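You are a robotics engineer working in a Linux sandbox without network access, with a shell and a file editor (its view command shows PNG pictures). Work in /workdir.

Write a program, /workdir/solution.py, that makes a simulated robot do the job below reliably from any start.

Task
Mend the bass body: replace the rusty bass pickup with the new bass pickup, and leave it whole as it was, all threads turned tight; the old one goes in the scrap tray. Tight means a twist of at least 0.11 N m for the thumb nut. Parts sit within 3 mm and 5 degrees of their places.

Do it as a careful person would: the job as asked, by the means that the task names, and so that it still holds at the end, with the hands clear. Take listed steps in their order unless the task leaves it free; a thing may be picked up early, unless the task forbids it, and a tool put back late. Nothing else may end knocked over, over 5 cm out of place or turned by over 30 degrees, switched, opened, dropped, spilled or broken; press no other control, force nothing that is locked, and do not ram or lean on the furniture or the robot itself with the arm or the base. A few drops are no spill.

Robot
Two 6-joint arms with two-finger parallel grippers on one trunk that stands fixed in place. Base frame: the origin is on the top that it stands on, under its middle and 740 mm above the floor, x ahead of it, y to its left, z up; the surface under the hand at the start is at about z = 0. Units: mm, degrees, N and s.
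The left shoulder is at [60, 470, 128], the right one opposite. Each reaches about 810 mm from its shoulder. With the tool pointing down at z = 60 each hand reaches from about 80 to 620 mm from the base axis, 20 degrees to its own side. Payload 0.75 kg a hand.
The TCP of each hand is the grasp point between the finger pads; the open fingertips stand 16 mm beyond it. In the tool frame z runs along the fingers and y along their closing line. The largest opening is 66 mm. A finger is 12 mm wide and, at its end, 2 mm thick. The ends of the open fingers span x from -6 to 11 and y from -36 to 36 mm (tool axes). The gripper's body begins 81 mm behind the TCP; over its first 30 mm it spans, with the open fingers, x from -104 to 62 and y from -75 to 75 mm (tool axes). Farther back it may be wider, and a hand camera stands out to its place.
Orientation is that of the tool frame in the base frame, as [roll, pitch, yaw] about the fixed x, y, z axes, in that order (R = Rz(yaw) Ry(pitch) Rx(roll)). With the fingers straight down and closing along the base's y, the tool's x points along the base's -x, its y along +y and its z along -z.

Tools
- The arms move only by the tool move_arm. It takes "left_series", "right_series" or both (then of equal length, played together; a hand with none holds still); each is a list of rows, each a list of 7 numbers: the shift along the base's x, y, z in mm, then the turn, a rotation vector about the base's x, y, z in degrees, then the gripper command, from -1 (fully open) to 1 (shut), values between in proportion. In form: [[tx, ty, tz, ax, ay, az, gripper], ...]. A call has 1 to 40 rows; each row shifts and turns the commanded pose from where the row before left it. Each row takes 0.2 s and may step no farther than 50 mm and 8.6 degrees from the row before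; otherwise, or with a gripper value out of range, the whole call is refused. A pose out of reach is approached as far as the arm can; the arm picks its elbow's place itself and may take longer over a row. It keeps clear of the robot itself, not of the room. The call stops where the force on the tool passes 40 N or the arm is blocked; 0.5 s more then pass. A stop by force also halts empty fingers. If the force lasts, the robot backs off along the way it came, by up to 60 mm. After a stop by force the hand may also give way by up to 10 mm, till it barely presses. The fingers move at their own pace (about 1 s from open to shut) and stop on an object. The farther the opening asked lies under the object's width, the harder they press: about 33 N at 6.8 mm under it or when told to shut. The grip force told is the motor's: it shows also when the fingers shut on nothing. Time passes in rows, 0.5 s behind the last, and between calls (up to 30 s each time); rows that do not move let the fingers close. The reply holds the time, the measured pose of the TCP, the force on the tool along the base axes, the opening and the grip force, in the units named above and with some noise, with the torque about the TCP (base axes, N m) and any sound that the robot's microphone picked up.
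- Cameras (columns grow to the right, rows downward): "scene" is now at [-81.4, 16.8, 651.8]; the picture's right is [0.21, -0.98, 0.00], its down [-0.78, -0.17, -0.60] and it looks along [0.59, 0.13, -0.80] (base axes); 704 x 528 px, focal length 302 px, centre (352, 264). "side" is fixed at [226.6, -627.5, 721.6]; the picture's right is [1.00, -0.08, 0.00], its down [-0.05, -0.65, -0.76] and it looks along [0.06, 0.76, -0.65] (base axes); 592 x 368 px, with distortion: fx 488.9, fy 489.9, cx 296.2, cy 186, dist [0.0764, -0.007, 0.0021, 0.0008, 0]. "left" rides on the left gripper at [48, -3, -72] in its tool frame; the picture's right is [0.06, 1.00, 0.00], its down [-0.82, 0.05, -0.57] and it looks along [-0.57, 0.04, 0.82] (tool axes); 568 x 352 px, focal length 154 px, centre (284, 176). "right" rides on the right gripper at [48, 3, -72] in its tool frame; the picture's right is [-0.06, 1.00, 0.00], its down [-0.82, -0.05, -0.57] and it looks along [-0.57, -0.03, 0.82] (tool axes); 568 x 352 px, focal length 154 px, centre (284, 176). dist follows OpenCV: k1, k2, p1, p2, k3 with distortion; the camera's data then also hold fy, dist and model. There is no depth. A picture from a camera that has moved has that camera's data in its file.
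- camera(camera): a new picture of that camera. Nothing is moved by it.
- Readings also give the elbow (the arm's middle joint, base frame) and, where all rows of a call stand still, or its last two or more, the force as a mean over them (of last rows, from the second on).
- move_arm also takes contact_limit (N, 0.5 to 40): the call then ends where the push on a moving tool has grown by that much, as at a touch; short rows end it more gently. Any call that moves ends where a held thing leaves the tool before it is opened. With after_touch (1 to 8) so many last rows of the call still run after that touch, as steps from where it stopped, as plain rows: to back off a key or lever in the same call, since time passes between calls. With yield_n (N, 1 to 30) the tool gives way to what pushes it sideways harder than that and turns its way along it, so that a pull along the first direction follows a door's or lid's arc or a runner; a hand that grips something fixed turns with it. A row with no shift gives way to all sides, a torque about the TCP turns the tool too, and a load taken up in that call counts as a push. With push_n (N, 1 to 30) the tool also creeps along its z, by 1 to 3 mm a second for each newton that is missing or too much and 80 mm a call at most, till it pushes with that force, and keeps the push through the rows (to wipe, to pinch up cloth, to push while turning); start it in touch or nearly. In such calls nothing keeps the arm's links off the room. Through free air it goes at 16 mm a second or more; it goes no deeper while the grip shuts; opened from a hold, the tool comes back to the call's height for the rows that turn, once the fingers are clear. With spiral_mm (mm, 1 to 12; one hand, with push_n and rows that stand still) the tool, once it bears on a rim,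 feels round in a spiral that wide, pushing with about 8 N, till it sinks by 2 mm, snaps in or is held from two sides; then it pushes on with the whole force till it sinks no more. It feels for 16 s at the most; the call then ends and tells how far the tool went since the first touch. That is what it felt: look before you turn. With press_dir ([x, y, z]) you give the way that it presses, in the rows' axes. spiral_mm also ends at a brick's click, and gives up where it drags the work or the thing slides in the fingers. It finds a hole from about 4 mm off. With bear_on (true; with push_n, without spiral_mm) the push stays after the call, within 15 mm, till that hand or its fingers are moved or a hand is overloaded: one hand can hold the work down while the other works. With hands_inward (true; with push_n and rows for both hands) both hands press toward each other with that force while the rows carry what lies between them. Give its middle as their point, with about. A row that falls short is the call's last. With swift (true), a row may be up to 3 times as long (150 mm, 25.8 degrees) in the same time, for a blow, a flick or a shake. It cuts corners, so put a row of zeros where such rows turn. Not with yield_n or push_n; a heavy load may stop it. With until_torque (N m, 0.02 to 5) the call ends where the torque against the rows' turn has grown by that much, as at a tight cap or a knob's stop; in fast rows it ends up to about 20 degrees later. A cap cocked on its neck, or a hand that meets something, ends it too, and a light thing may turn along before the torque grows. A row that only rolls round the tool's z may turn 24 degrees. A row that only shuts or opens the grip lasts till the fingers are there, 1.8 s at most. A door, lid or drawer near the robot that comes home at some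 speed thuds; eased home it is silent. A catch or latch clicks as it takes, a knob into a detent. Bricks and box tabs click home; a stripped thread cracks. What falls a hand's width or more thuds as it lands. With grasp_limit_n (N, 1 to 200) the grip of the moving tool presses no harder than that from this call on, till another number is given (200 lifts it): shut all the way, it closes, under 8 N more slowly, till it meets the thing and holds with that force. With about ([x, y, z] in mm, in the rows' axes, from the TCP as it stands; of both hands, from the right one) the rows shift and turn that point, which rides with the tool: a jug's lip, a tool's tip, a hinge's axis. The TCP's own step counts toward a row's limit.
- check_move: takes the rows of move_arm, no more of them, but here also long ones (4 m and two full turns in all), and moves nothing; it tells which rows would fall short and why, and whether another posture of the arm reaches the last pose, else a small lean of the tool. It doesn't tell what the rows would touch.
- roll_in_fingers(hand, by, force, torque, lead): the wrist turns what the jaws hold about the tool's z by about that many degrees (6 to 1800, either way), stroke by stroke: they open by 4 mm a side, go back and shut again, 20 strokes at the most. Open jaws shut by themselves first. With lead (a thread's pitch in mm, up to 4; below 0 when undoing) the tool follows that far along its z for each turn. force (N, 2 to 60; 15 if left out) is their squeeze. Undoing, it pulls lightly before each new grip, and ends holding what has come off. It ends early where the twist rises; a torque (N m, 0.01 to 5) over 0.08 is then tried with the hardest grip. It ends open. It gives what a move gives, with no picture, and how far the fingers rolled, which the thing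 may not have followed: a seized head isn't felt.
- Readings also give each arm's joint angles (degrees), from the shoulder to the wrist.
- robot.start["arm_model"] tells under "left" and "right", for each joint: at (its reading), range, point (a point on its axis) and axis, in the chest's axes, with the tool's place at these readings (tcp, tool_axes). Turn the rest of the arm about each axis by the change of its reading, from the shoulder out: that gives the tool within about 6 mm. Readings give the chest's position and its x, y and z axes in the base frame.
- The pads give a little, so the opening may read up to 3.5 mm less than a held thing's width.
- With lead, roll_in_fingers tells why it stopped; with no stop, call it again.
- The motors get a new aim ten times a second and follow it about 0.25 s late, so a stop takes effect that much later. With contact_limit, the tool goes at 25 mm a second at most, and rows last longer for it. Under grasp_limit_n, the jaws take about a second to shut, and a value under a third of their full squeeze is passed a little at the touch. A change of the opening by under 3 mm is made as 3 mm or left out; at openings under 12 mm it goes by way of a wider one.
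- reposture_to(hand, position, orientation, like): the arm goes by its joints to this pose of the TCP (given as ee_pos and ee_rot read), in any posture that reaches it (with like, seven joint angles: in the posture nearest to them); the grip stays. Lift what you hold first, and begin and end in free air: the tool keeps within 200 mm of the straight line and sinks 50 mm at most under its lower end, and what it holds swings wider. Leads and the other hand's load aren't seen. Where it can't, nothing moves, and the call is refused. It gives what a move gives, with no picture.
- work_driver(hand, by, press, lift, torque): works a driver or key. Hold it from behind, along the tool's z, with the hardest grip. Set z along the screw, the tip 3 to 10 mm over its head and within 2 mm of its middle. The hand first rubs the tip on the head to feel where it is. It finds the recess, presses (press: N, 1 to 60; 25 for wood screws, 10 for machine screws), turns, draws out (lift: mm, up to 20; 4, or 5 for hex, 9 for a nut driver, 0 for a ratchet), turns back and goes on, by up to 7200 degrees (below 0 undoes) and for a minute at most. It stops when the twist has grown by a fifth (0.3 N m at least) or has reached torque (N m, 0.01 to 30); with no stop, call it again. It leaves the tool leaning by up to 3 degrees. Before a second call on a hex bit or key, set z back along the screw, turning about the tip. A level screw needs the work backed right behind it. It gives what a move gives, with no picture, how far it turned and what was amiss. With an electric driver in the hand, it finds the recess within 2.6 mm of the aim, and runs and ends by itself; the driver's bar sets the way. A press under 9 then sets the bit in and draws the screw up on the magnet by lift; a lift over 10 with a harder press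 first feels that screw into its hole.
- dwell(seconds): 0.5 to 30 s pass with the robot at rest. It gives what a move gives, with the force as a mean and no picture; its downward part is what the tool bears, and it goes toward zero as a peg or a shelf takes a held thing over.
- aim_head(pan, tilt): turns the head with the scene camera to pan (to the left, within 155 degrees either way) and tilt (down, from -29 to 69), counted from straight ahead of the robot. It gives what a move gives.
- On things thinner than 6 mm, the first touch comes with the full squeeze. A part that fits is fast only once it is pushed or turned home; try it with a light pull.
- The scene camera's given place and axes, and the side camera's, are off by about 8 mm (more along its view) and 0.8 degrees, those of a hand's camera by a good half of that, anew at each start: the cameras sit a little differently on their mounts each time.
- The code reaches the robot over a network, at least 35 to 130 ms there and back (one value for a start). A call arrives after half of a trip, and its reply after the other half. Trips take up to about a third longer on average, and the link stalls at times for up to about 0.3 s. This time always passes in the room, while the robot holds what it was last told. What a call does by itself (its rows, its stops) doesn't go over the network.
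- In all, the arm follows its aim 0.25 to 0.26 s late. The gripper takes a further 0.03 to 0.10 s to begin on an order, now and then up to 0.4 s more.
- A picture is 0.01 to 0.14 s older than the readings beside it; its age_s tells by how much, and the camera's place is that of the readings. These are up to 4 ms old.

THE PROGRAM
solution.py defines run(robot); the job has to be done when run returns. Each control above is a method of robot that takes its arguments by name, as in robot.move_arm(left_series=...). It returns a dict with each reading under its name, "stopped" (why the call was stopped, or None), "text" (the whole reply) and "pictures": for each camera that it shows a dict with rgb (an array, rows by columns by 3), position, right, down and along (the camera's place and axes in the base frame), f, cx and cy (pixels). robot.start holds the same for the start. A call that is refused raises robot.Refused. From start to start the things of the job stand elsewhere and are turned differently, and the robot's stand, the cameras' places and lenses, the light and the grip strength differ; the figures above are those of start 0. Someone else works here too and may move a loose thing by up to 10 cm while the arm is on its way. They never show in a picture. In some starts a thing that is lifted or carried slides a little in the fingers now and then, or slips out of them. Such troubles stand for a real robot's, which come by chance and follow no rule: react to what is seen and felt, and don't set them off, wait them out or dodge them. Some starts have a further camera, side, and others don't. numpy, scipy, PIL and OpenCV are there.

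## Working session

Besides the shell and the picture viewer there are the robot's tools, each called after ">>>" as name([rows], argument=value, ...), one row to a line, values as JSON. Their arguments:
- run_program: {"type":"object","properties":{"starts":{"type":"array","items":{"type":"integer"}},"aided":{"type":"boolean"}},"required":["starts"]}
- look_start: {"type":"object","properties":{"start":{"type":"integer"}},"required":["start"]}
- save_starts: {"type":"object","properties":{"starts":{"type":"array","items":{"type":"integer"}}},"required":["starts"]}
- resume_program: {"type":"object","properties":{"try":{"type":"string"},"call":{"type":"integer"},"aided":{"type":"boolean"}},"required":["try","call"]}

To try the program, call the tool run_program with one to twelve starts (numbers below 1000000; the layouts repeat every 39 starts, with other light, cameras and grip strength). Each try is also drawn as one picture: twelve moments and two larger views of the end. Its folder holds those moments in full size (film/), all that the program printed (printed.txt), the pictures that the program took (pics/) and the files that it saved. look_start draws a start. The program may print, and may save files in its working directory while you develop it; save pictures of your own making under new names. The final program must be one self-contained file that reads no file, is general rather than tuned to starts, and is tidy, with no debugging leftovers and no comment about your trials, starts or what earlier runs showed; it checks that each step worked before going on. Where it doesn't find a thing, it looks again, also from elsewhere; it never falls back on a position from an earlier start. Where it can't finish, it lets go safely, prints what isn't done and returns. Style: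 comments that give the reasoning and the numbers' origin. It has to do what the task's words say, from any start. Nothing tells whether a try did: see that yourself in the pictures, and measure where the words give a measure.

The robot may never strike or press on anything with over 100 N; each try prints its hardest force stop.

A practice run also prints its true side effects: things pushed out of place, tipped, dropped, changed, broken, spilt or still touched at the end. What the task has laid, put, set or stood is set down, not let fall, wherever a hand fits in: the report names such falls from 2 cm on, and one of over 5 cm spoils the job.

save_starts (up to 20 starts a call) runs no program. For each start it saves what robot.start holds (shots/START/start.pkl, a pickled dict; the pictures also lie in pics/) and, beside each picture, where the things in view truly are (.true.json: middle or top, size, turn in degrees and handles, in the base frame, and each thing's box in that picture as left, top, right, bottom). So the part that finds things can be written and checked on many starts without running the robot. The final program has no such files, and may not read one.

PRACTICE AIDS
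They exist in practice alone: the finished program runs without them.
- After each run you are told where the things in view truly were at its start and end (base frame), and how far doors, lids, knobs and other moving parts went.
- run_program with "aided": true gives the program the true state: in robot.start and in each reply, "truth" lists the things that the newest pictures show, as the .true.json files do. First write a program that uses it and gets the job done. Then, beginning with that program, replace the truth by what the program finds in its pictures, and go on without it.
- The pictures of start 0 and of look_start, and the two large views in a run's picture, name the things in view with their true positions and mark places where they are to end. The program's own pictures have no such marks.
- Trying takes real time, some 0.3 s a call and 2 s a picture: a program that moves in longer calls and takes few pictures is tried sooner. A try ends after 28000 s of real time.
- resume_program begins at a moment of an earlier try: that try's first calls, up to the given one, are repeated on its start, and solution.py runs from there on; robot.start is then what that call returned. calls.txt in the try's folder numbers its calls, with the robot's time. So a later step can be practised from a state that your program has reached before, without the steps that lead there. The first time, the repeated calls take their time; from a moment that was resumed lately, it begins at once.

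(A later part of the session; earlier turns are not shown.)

```bash
cd /workdir && sed -n 1,330p src/60_job.py
```

```text
# --------------------------------------------------------------------------
# Handling: finding, taking, carrying, putting down and fitting in
# --------------------------------------------------------------------------

# The highest thing on the bass, the knob, ends at 63, and a long move may sag by 16 mm.
CLEAR = 86.0
BENCH = (330, 0)    # the middle of the space that both arms reach
FARTHEST = 580.0    # ahead of this, the gripper's body comes near the wall behind the bench


class Hands(Cell):
    def hand_at(self, pose, tips):
        return level(pose, tips + TIP) @ DOWN

    def travel(self, arm, target):
        """Take the hand to a pose above everything."""
        arm.rise_to(CLEAR)
        arm.go(arm.leaned(target), 12 if arm.load else 25)

    def withdraw(self, arm):
        """Out of the other hand's way, and out of the head's view of the bass."""
        self.travel(arm, self.hand_at(at(250, 0.6 * arm.shoulder[1]), 100 if arm.load else 180))

    def oversee(self, arm):
        """To where the hand's camera sees all of the bass."""
        self.travel(arm, self.hand_at(self.body.pose @ at(20, 0.05 * arm.shoulder[1]), 100 if arm.load else 140))

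    def handiest(self, arm, poses, grip):
        """Of poses that are as good as each other, the one that leaves the wrist the most roll."""
        return min(poses, key=lambda pose: abs(arm.joints_for(pose @ grip)[ROLL]))

    def find_body(self, scene):
        """Take the bass from a picture of the head, where it scores 0.5 or so if it shows."""
        score, pose = scene.search(self.body_sign, BENCH, 0, 300)[0]
        if score > 0.3:
            self.body.local = pose
            self.doubt[12:, 12:] += np.diag([12, 12, 4]) ** 2
        return score > 0.3

    def look_at_bass(self, arm):
        """Look, and where the bass doesn't show as it should, search for it anew."""
        picture = self.look(arm)
        if not picture.amiss:
            return picture
        self.withdraw(arm)
        self.find_body(self.overview(BENCH))
        self.oversee(arm)
        self.look(arm)
        raise Mishap("the bass body wasn't where it was last seen")

    def places_to_look(self, thing, arm):
        """Where it was last, then what the head sees, then all the table within the arm's reach."""
        if thing in self.things:
            last, half = thing.pose, 160
            yield last
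        else:
            last, half = at(300, 0.6 * arm.shoulder[1]), 330
        # The arm hides part of the table from the head, so the head looks twice.
        order = 1 if aside(last, self.body.pose) > 200 else -1
        for step_aside in (self.oversee, self.withdraw)[::order]:
            step_aside(arm)
            yield from self.candidates(thing, self.overview(last[:2, 3]), last[:2, 3], half, 0.35)[:2]
        stations = [at(x, y * np.sign(arm.shoulder[1])) for x in (160, 290, 420) for y in (-170, 0, 170, 320, 470)]
        yield from sorted(stations, key=lambda station: aside(station, last))

    def find(self, thing, arm):
        """Find a loose thing with a hand's camera, which sees best on its own side of the fingers.

        Returns the picture that shows it.
        """
        for place in self.places_to_look(thing, arm):
            view = arm.leaned(self.hand_at(at(place[0, 3] + 15, place[1, 3]), CLEAR + 9))
            free = aside(view, self.other(arm).pose) > 150      # a gripper is that wide
            if free and 0 < place[0, 3] < FARTHEST and arm.reaches(view):
                self.travel(arm, view)
                picture = self.look(arm)
                if self.spot(thing, picture, place):
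                    return picture
        raise Trouble(f"the {thing.name} is nowhere to be seen")

    def grip_for(self, thing, arm, wound):
        """The tool's pose in the thing's frame, and the way that it comes down from.

        A thing that looks the same when turned is counted as turned.
        """
        hold = thing.hold @ twist([0, 0, -abs(thing.slant) / 7, thing.slant, 0, 0])     # for the higher finger
        grip = hold @ at(z=TIP) @ DOWN
        if thing.round:
            pose = at(*thing.pose[:3, 3], yaw_of(self.body.pose))
            thing.put(pose if wound is None else arm.wound_to(wound, pose, grip), thing.on, thing.seated)
        elif thing is not self.guard and not thing.seated:
            thing.put(self.handiest(arm, [thing.pose, thing.pose @ at(yaw=180)], grip), thing.on)
        # If the arm has to lean to lift the thing, it leans about the closing line from the start.
        lifted = level(thing.pose, CLEAR)
        return inv(lifted) @ arm.leaned(lifted @ grip, (lifted @ grip)[:3, 1]), hold[:3, 2]

    def take(self, thing, arm, wound=None):
        """Shut the jaws on a thing. A nut is taken with the wrist `wound` so far, ready for a stroke."""
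        if thing.on is arm:
            return
        arm.opening = thing.width + 16
        if not thing.seated:
            self.find(thing, arm)
        grip, way = self.grip_for(thing, arm, wound)
        above = thing.height - thing.hold[2, 3] + 10 + abs(thing.slant) / 3

        def over(height):
            return arm.leaned(thing.pose @ at(*way * height) @ grip)

        def descend(height, pace):
            """Go down, by feel where it isn't known what stands beside the thing; whether nothing was met."""
            known = thing.on is self.body and not thing.fallen
            if not arm.go(over(height), pace, **({} if known else {"contact_limit": 15})):
                return True
            if arm.tips < thing.pose[2, 3] + thing.height and height < above:       # low enough to take it
                return False
            # Leaning by 20 degrees stands a finger's back upright. The torque hints which one has touched.
            if thing in (self.old, self.new):
                thing.slant = -thing.slant or np.copysign(20, arm.torque @ thing.pose[:3, 0])
            raise Mishap(f"something stands in the way to the {thing.name}")

        def check(needed):
            picture = self.look_at_bass(arm) if thing.on is self.body else self.look(arm)
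            if not thing.seated and not self.refit(thing, picture, 0.45) and needed:
                thing.false_leads.append(thing.pose)
                raise Mishap(f"the {thing.name} is no longer where it was seen")

        if aside(over(0), arm.pose) > 25 or norm(apart(over(0), arm.pose)[3:]) > 20:
            self.travel(arm, over(max(above, CLEAR - (thing.pose @ thing.hold)[2, 3])))
            check(False)
        for _ in range(4):
            descend(above, 10)
            check(True)
            # The open jaws clear the thing by 8 mm; half of that must be left before they go down.
            if aside(over(above), arm.pose) < 4:
                break
        else:
            raise Mishap(f"the hand doesn't come to rest over the {thing.name}")
        if descend(1, 5):
            check(thing in (self.new, self.guard))      # the others are hard to see in the fingers' shade
            arm.settle(over(0))
        arm.jaws(0)
        # The rusty pickup may be taken any way up, and is 27 mm high.
        if abs(arm.gap - thing.width / np.cos(np.radians(thing.slant))) > (9 if thing is self.old else 3.5):
            thing.seated = False
            thing.false_leads.append(thing.pose)
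            raise Mishap(f"the jaws missed the {thing.name}")
        thing.put(thing.pose, arm, thing.seated)
        thing.local = at(y=-(thing.local @ thing.hold)[1, 3]) @ thing.local     # the jaws centre it
        thing.fallen = False
        if thing.round and not thing.seated and aside(thing.pose, self.seat_of(thing)) < 6:
            thing.seated = not arm.comes_up()       # it may be fast after all

    def let_go(self, thing, support, seated=False):
        """An arm that has lost track of its aim may spring aside, so it opens its jaws wider."""
        arm = thing.on
        thing.put(thing.pose, support, seated)
        arm.jaws(thing.width + (28 if arm.adrift else 16))
        arm.rise_to(thing.pose[2, 3] + thing.height + 12)

    def bring(self, thing, goal):
        """Lift a held thing and carry it level until it is over `goal`."""
        arm, height = thing.on, CLEAR
        if thing.round and min(aside(thing.pose, self.body.pose @ end) for end in (thing.seat, thing.bay[1])) < 15:
            # Between its seat and its bay, nothing is higher than its own stud or shaft.
            height = 10 + (SHAFT_TOP if thing is self.knob else STUD_TOP)
        thing.seated = False
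        arm.rise_to(height, 5)
        arm.go(arm.leaned(level(goal, height) @ inv(thing.local)), 12)

    def lower(self, thing, goal):
        """Stand a held thing on `goal`. The last 9 mm go by feel, as it may have slid down in the fingers."""
        arm = thing.on
        arm.go(arm.leaned(arm.before_dip(goal @ inv(thing.local), 9)), 5)
        arm.touch_down(thing.pose[2, 3] - goal[2, 3] - 2)

    def lay(self, thing, support, goal):
        self.lower(thing, goal)
        self.let_go(thing, support)
        thing.put(level(thing.pose, goal[2, 3]), support)
        thing.slant = 0.0

    def put_by(self, thing):
        """Carry a held part to its bay and leave it there."""
        support, place = thing.bay

        def goal():
            return support.pose @ place if support else place

        self.bring(thing, goal())
        if support:
            self.refit(thing, self.look_at_bass(thing.on))
        self.lay(thing, support, goal())

    def fit_in(self, thing, place, rim, slack, **bounds):
        """Lower a held thing past a rim, until it is within `slack` of `place` on the body.

        It goes down with a few newtons, and feels round only where it is held up. Feeling round
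        in a hole drags the body about, so after a search twice the slack is allowed.
        """
        arm, depth = thing.on, place[2, 3]

        def target():
            return arm.before_dip(level(self.body.pose @ place, rim) @ inv(thing.local), 4)

        for _ in range(3):
            arm.go(at(z=4) @ target(), 5)
            self.refit(thing, self.look(arm))
            arm.settle(target(), 0.8, 1.2, about=thing.local[2, 3], slack=2, **bounds)
            arm.dip(arm.lowest - rim + 3)
            if aside(thing.pose, self.body.pose @ place) < 2:
                break
        searches, push = 0, 5
        while arm.lowest > depth + slack:
            before = arm.lowest
            arm.bear(push)
            if arm.lowest < max(before - 1.2, depth + slack):
                push = 5
            elif arm.force[2] < 6 and push < 11:    # only the joints' friction holds it up
                push += 3
            elif searches and arm.lowest < depth + 2 * slack:
                break
            elif searches == 2:
                self.misfit(thing)
            else:
                arm.feel()
                searches, push = searches + 1, 5
        if aside(thing.pose, self.body.pose @ place) > 6:       # it has sunk beside its place
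            self.misfit(thing)

    def misfit(self, thing):
        """A part that twice won't go in may sit askew in the fingers, so it is put by and taken anew."""
        thing.misfits += 1
        if thing.misfits % 2 == 0 and thing.bay:
            self.put_by(thing)
        raise Mishap(f"the {thing.name} didn't go in")

    def leave_seated(self, thing):
        """Let go of a part that has been fitted in, and see that it neither stands proud nor lies askew."""
        arm = thing.on
        self.let_go(thing, self.body)
        arm.rise_to(CLEAR)
        thing.local = thing.seat
        fit = self.refit(thing, self.look(arm))
        # A part that is caught on a rim or a stud stands 10 mm or more proud there.
        proud = carry(inv(thing.seat) @ thing.local, raised(thing.prisms[0].corners))[:, 2].max()
        if not fit or proud > 5 or aside(thing.local, thing.seat) > 3.5:
            raise Mishap(f"the {thing.name} doesn't sit in its place")
        self.seat(thing)

    def attempt(self, arm, step, *arguments):
        """Do a step, and begin it again from what is then seen and felt if it goes amiss."""
        for _ in range(8):
            try:
                return step(*arguments)
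            except Mishap as mishap:
                print(f"{mishap}; trying again")
                self.back_off(arm)
        raise Trouble("it went amiss eight times")

    def back_off(self, arm):
        try:
            if arm.load and arm.load.seated:
                self.lose(arm.load)
            if not arm.load:
                arm.jaws(min(max(arm.gap + 10, 32), WIDEST))
            arm.rise_to(CLEAR, 5)
        except Mishap as mishap:
            print(mishap)

    def free_hand(self, arm):
        """Set down whatever the hand still holds, and take the hand away."""
        self.back_off(arm)
        thing = arm.load
        if thing and thing.bay:
            try:
                self.put_by(thing)
            finally:
                thing.bay = None        # if it can't be got there, it is set down where it is
        elif thing:
            support, height = self.ground(thing.pose)
            self.lay(thing, support, level(thing.pose, height))
        self.withdraw(arm)


# --------------------------------------------------------------------------
# The job
# --------------------------------------------------------------------------

STROKE = 162.0      # the wrist rolls 170 degrees either way


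class Job(Hands):
    def nearer(self, thing):
        return min(self.arms, key=lambda arm: norm(self.seat_of(thing)[:3, 3] - arm.shoulder))

    def survey(self):
        for arm in self.arms:
            picture = Picture(self.robot.start["pictures"][arm.name])
            for _ in range(4):
                arm.mount = find_mount(picture, arm.read, arm.gap)
                if arm.mount is not None:
                    break
                arm.go(at(x=-30) @ arm.pose @ at(yaw=25))       # the fingers need a lighter ground
                picture = self.picture(arm.name)
            else:
                raise Trouble(f"the {arm.name} camera doesn't show its fingers")
        scene = Picture(self.robot.start["pictures"]["scene"])
        for _ in range(3):
            if self.find_body(scene) and self.size_up():
                return
            for arm in self.arms:
                self.withdraw(arm)
            scene = self.overview(BENCH)
        raise Trouble("the bass body is nowhere to be seen")

    def size_up(self):
        """Look at the bass with both hands, and tell the rusty pickup from the sound one."""
        for thing in (self.guard, self.knob, *self.nuts):
            self.seat(thing)
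        for arm in self.arms[::-1]:
            self.withdraw(self.other(arm))
            self.oversee(arm)
            picture = self.look(arm)
            if not picture.sure:
                return False

        def rust(seat):
```

```bash
cd /workdir && sed -n 331,620p src/60_job.py
```

```text
            top = picture.from_above((self.body.pose @ seat)[:2, 3], PICKUP_TOP, 12, 2)[1]
            return np.mean(np.log(top[..., 0] + 10) - np.log(top[..., 2] + 10))

        self.good.seat, self.old.seat = sorted((at(*cavity, CAVITY_FLOOR) for cavity in CAVITIES), key=rust)
        self.new.seat = self.old.seat
        self.seat(self.good)
        self.seat(self.old)
        return True

    def knob_off(self, arm):
        self.take(self.knob, arm)
        if self.knob.seated:
            self.pull_knob(arm, self.other(arm))
        self.put_by(self.knob)

    def pull_knob(self, arm, helper):
        """The pull would lift the body, so the other hand holds it down, leaning out of the way."""
        def post(tips):
            return self.body.pose @ at(-62, -35, tips) @ twist([0, 0, 0, 30, 0, 0]) @ DOWN @ at(z=-TIP)

        helper.opening = 0
        self.travel(helper, post(100))
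        try:
            self.look(helper)
            helper.go(post(GUARD_TOP + 8), 8)
            self.look(helper)
            helper.dip(helper.tips - GUARD_TOP + 2)
            start = arm.tips
            for pull in range(8, 36, 4):
                if pull % 8 == 0:
                    helper.bear(16 + pull / 2)
                arm.bear(-pull)
                # A knob that has come off rises with no more than the joints' friction.
                if arm.tips > start + 5 and arm.force[2] > -11:
                    break
            else:
                arm.bear(0)
                raise Mishap("the volume knob didn't come off")
            self.knob.seated = False
            arm.go(level(self.knob.pose, SHAFT_TOP + 10) @ inv(self.knob.local), 5)
        finally:
            helper.go(post(100), 10)
            self.withdraw(helper)

    def nut_off(self, nut, arm):
        """Undo a nut stroke by stroke; a light pull after each lifts it as soon as it is free."""
        for _ in range(14):     # its 6.4 turns of thread take 8 strokes
            self.take(nut, arm, -STROKE if nut.seated else None)
            if not nut.seated:
                return self.put_by(nut)
            height = nut.pose[2, 3] + PITCH * (STROKE - arm.wound) / 360
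            arm.bear(0)
            arm.wind(STROKE)
            if arm.comes_up():
                nut.seated = False
                return self.put_by(nut)
            self.end_stroke(nut, min(height, THREAD_TOP), -STROKE)
        raise Trouble("a thumb nut doesn't come off")

    def end_stroke(self, nut, height, wound):
        """Let go of a nut on its stud, and wind the wrist back above it."""
        arm = nut.on
        self.let_go(nut, self.body, True)
        self.seat(nut, height)
        arm.wind(wound)

    def free_spot(self):
        """A bare piece of table for the pickguard, near the body and on the right arm's side, if there is one."""
        points, colours, seen = self.overview((150, -200)).from_above((150, -200), 0, 320, 4)
        soft = cv2.GaussianBlur(np.log(colours + 10), (0, 0), 1)
        edges = np.hypot(*np.gradient(soft, axis=(0, 1))).max(-1) > 0.05
        room = np.zeros((81, 81), np.float32)
        turned = curve(GUARD_LINE, 80) @ self.body.pose[:2, :2].T
        cv2.fillPoly(room, [np.int32(turned / 4 + 40.5)], 1)
        clutter = cv2.filter2D(np.float32(edges | ~seen), -1, cv2.dilate(room, np.ones((7, 7))))
        way = norm(points[..., :2] - self.body.pose[:2, 3], axis=2)
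        cost = np.where((np.abs(points[..., :2] - (150, -200)) < 150).all(-1), clutter + 0.1 * way, np.inf)
        cell = np.unravel_index(cost.argmin(), cost.shape)
        return at(*points[cell][:2], 0, yaw_of(self.body.pose)), clutter[cell] < 40

    def guard_off(self, arm):
        guard = self.guard
        self.take(guard, arm)
        spot, bare = self.free_spot()
        self.bring(guard, spot)
        if bare:
            # It rests on the table but stays in the hand, which keeps its place in the fingers known.
            guard.bay = None, spot
            self.lower(guard, spot)
            arm.bear(1)

    def scrap(self, arm):
        old, tray = self.old, self.tray

        def goal():
            options = [level(tray.pose, TRAY_FLOOR) @ at(yaw=yaw) for yaw in (90, -90)]
            return self.handiest(arm, options, inv(old.local))

        def tray_stays():
            before = tray.pose
            if not self.refit(tray, self.look(arm)):
                self.find(tray, arm)
            return aside(before, tray.pose) < 10 and aside(old.pose, tray.pose) < 25

        if tray not in self.things:
            self.find(tray, arm)
        self.take(old, arm)
        for _ in range(4):
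            self.bring(old, goal())
            if tray_stays():
                break
        else:
            raise Mishap("the scrap tray doesn't stay under the hand")
        self.lay(old, tray, goal())
        seen = self.spot(old, self.find(tray, arm), tray.pose)
        corners = carry(inv(tray.pose) @ old.pose, raised(PICKUP[1].corners))
        if not seen or tray.prisms[0].distance(corners).max() > 0:
            raise Mishap("the rusty pickup isn't in the scrap tray")

    def new_in(self, arm):
        new = self.new
        self.take(new, arm)
        if new.local[2, 2] > -np.cos(np.radians(5)):     # taken aslant, it would go in askew
            self.put_by(new)
            self.take(new, arm)
        self.bring(new, self.seat_of(new))
        self.refit(new, self.look_at_bass(arm))
        # Half a degree moves its ends by 0.4 mm.
        self.fit_in(new, new.seat, BODY_TOP, 3, lean=1.2, turn=0.6)
        arm.bear(4)
        self.leave_seated(new)

    def guard_on(self, arm):
        guard = self.guard
        self.take(guard, arm)
        # The guard hides the body from the hand's camera, so the hand first looks from beside it.
        self.bring(guard, self.body.pose @ at(x=-110))
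        self.refit(guard, self.look_at_bass(arm))
        self.bring(guard, self.body.pose)
        self.fit_in(guard, guard.seat, SHAFT_TOP, 2.5, lean=0.8, turn=0.4)
        arm.bear(3)
        self.leave_seated(guard)

    def nut_on(self, nut, arm):
        if not nut.seated:
            self.take(nut, arm)
        if not nut.seated:
            self.start_thread(nut, arm)
        for _ in range(14):
            self.take(nut, arm, STROKE)
            height = max(nut.pose[2, 3] - PITCH * (STROKE + arm.wound) / 360, GUARD_TOP)
            arm.bear(1)
            felt = arm.wind(-STROKE, 12, until_torque=0.1) and self.tighten(arm)
            if felt:
                self.let_go(nut, self.body, True)
                self.seat(nut, height)
                if height > GUARD_TOP + 2:      # tight with three strokes still to go: it sits crooked
                    self.nut_off(nut, arm)
                    raise Mishap("a thumb nut bound before it was down")
                self.seat(nut)
                return print(f"thumb nut tightened with {felt:.2f} N m")
            arm.bear(0)
            self.end_stroke(nut, height, STROKE)
        raise Trouble("a thumb nut doesn't get tight")

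    def start_thread(self, nut, arm):
        """Set a held nut on its stud and give it one stroke, after which it must bear a pull."""
        arm.rise_to(STUD_TOP + 10, 5)
        arm.wind(STROKE)        # the hand sinks as its camera swings round, so this is done off the stud
        place = inv(self.body.pose) @ arm.wound_to(STROKE, self.seat_of(nut), inv(nut.local))
        self.bring(nut, self.body.pose @ place)
        self.refit(nut, self.look_at_bass(arm))
        self.fit_in(nut, level(place, THREAD_TOP), STUD_TOP, 1.3, turn=4)
        arm.bear(5)
        nut.seated = True
        arm.wind(-STROKE)
        if arm.comes_up():
            nut.seated = False
            self.misfit(nut)
        self.end_stroke(nut, THREAD_TOP - PITCH * 2 * STROKE / 360, STROKE)

    def tighten(self, arm):
        """Turn on in small steps until the twist is twice the 0.11 N m asked for; None if it isn't.

        The twist grows by 0.0125 N m a degree, its reading is off by up to 0.06, and the fingers
        slip at about 0.4. The jaws must open with the twist still on, or they would undo it.
        """
        felt = [0.0]
        while len(felt) < 16 and arm.wound > -STROKE - 2 and arm.gap > arm.load.width - 2:
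            arm.roll(-4)
            felt.append(arm.torque[2])
            if np.mean(felt[-2:]) > 0.24 or (len(felt) > 6 and np.mean(felt[-5:]) > 0.18):
                return np.mean(felt[-2:])
        return None

    def knob_on(self, arm):
        knob = self.knob
        if not knob.seated:
            self.take(knob, arm)
            if knob.seated:     # it bore a pull, so it is home
                return self.let_go(knob, self.body, True)
            self.heard = ""
            self.bring(knob, self.seat_of(knob))
            self.refit(knob, self.look_at_bass(arm))
            # It slips on freely but for the last 2 mm. A hard push before that would tip it over.
            self.fit_in(knob, at(z=2) @ knob.seat, SHAFT_TOP - 1, 3)
            knob.seated = True
            for push in (8, 12, 16):        # from 20 N on, it would slide and turn in the fingers
                if "snap" not in self.heard:
                    arm.bear(push)
            arm.bear(2)
            self.let_go(knob, self.body, True)
            self.seat(knob)
        if "snap" not in self.heard:
            self.press_knob(arm)

    def press_knob(self, arm):
        """A knob that needs more than the grip can pass on is pressed home with the shut fingertips."""
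        top = GUARD_TOP + 22
        self.travel(arm, self.hand_at(self.knob.pose, top + 15))
        arm.jaws(0)
        self.look_at_bass(arm)
        arm.settle(arm.before_dip(self.hand_at(self.knob.pose, top) @ at(x=-2.5), 5), slack=2)
        arm.touch_down(arm.tips - top)
        for push in range(12, 40, 3):
            if "snap" in self.heard or abs(arm.tips - top) > 4:
                break
            arm.bear(push)
        arm.rise_to(CLEAR)
        if "snap" not in self.heard:
            self.knob.seated = False
            raise Mishap("the volume knob didn't snap home")

    def steps(self):
        """The steps in their order: what each is called, what does it, and with what; the arm comes last."""
        return [("take the volume knob off", self.knob_off, self.nearer(self.knob)),
                *[("take a thumb nut off", self.nut_off, nut, self.nearer(nut)) for nut in self.nuts],
                ("lift the pickguard off", self.guard_off, self.right),
                ("put the rusty pickup in the scrap tray", self.scrap, self.left),
                ("put the new pickup in", self.new_in, self.left),
                ("put the pickguard back", self.guard_on, self.right),
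                *[("screw a thumb nut tight", self.nut_on, nut, self.nearer(nut)) for nut in self.nuts[::-1]],
                ("press the volume knob on", self.knob_on, self.nearer(self.knob))]

    def work(self):
        while self.to_do:
            _, step, *arguments = self.to_do[0]
            other = self.other(arguments[-1])
            if not other.load and aside(other.pose, self.body.pose) < 230:
                self.attempt(other, self.withdraw, other)
            try:
                self.attempt(arguments[-1], step, *arguments)
            except Trouble:
                # A rusty pickup that has gone astray needn't keep the bass in pieces; it is tried again last.
                if step != self.scrap or self.old.on not in (None, self.tray) or len(self.to_do) == 1:
                    raise
                self.to_do.append(self.to_do[0])
            self.to_do.pop(0)


def run(robot):
    job = Job(robot)
    job.to_do = [("change the pickup",)]
    try:
        job.survey()
        job.to_do = job.steps()
        job.work()
        print("The bass has its new pickup and is whole again.")
    except Exception as trouble:    # whatever it is, nothing may be left hanging in a hand
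        print(f"Stopped: {trouble}. Not done: " + "; ".join(step[0] for step in job.to_do))
    for arm in job.arms:
        try:
            job.attempt(arm, job.free_hand, arm)
        except Trouble:
            print(f"The {arm.name} hand couldn't be taken clear.")
```

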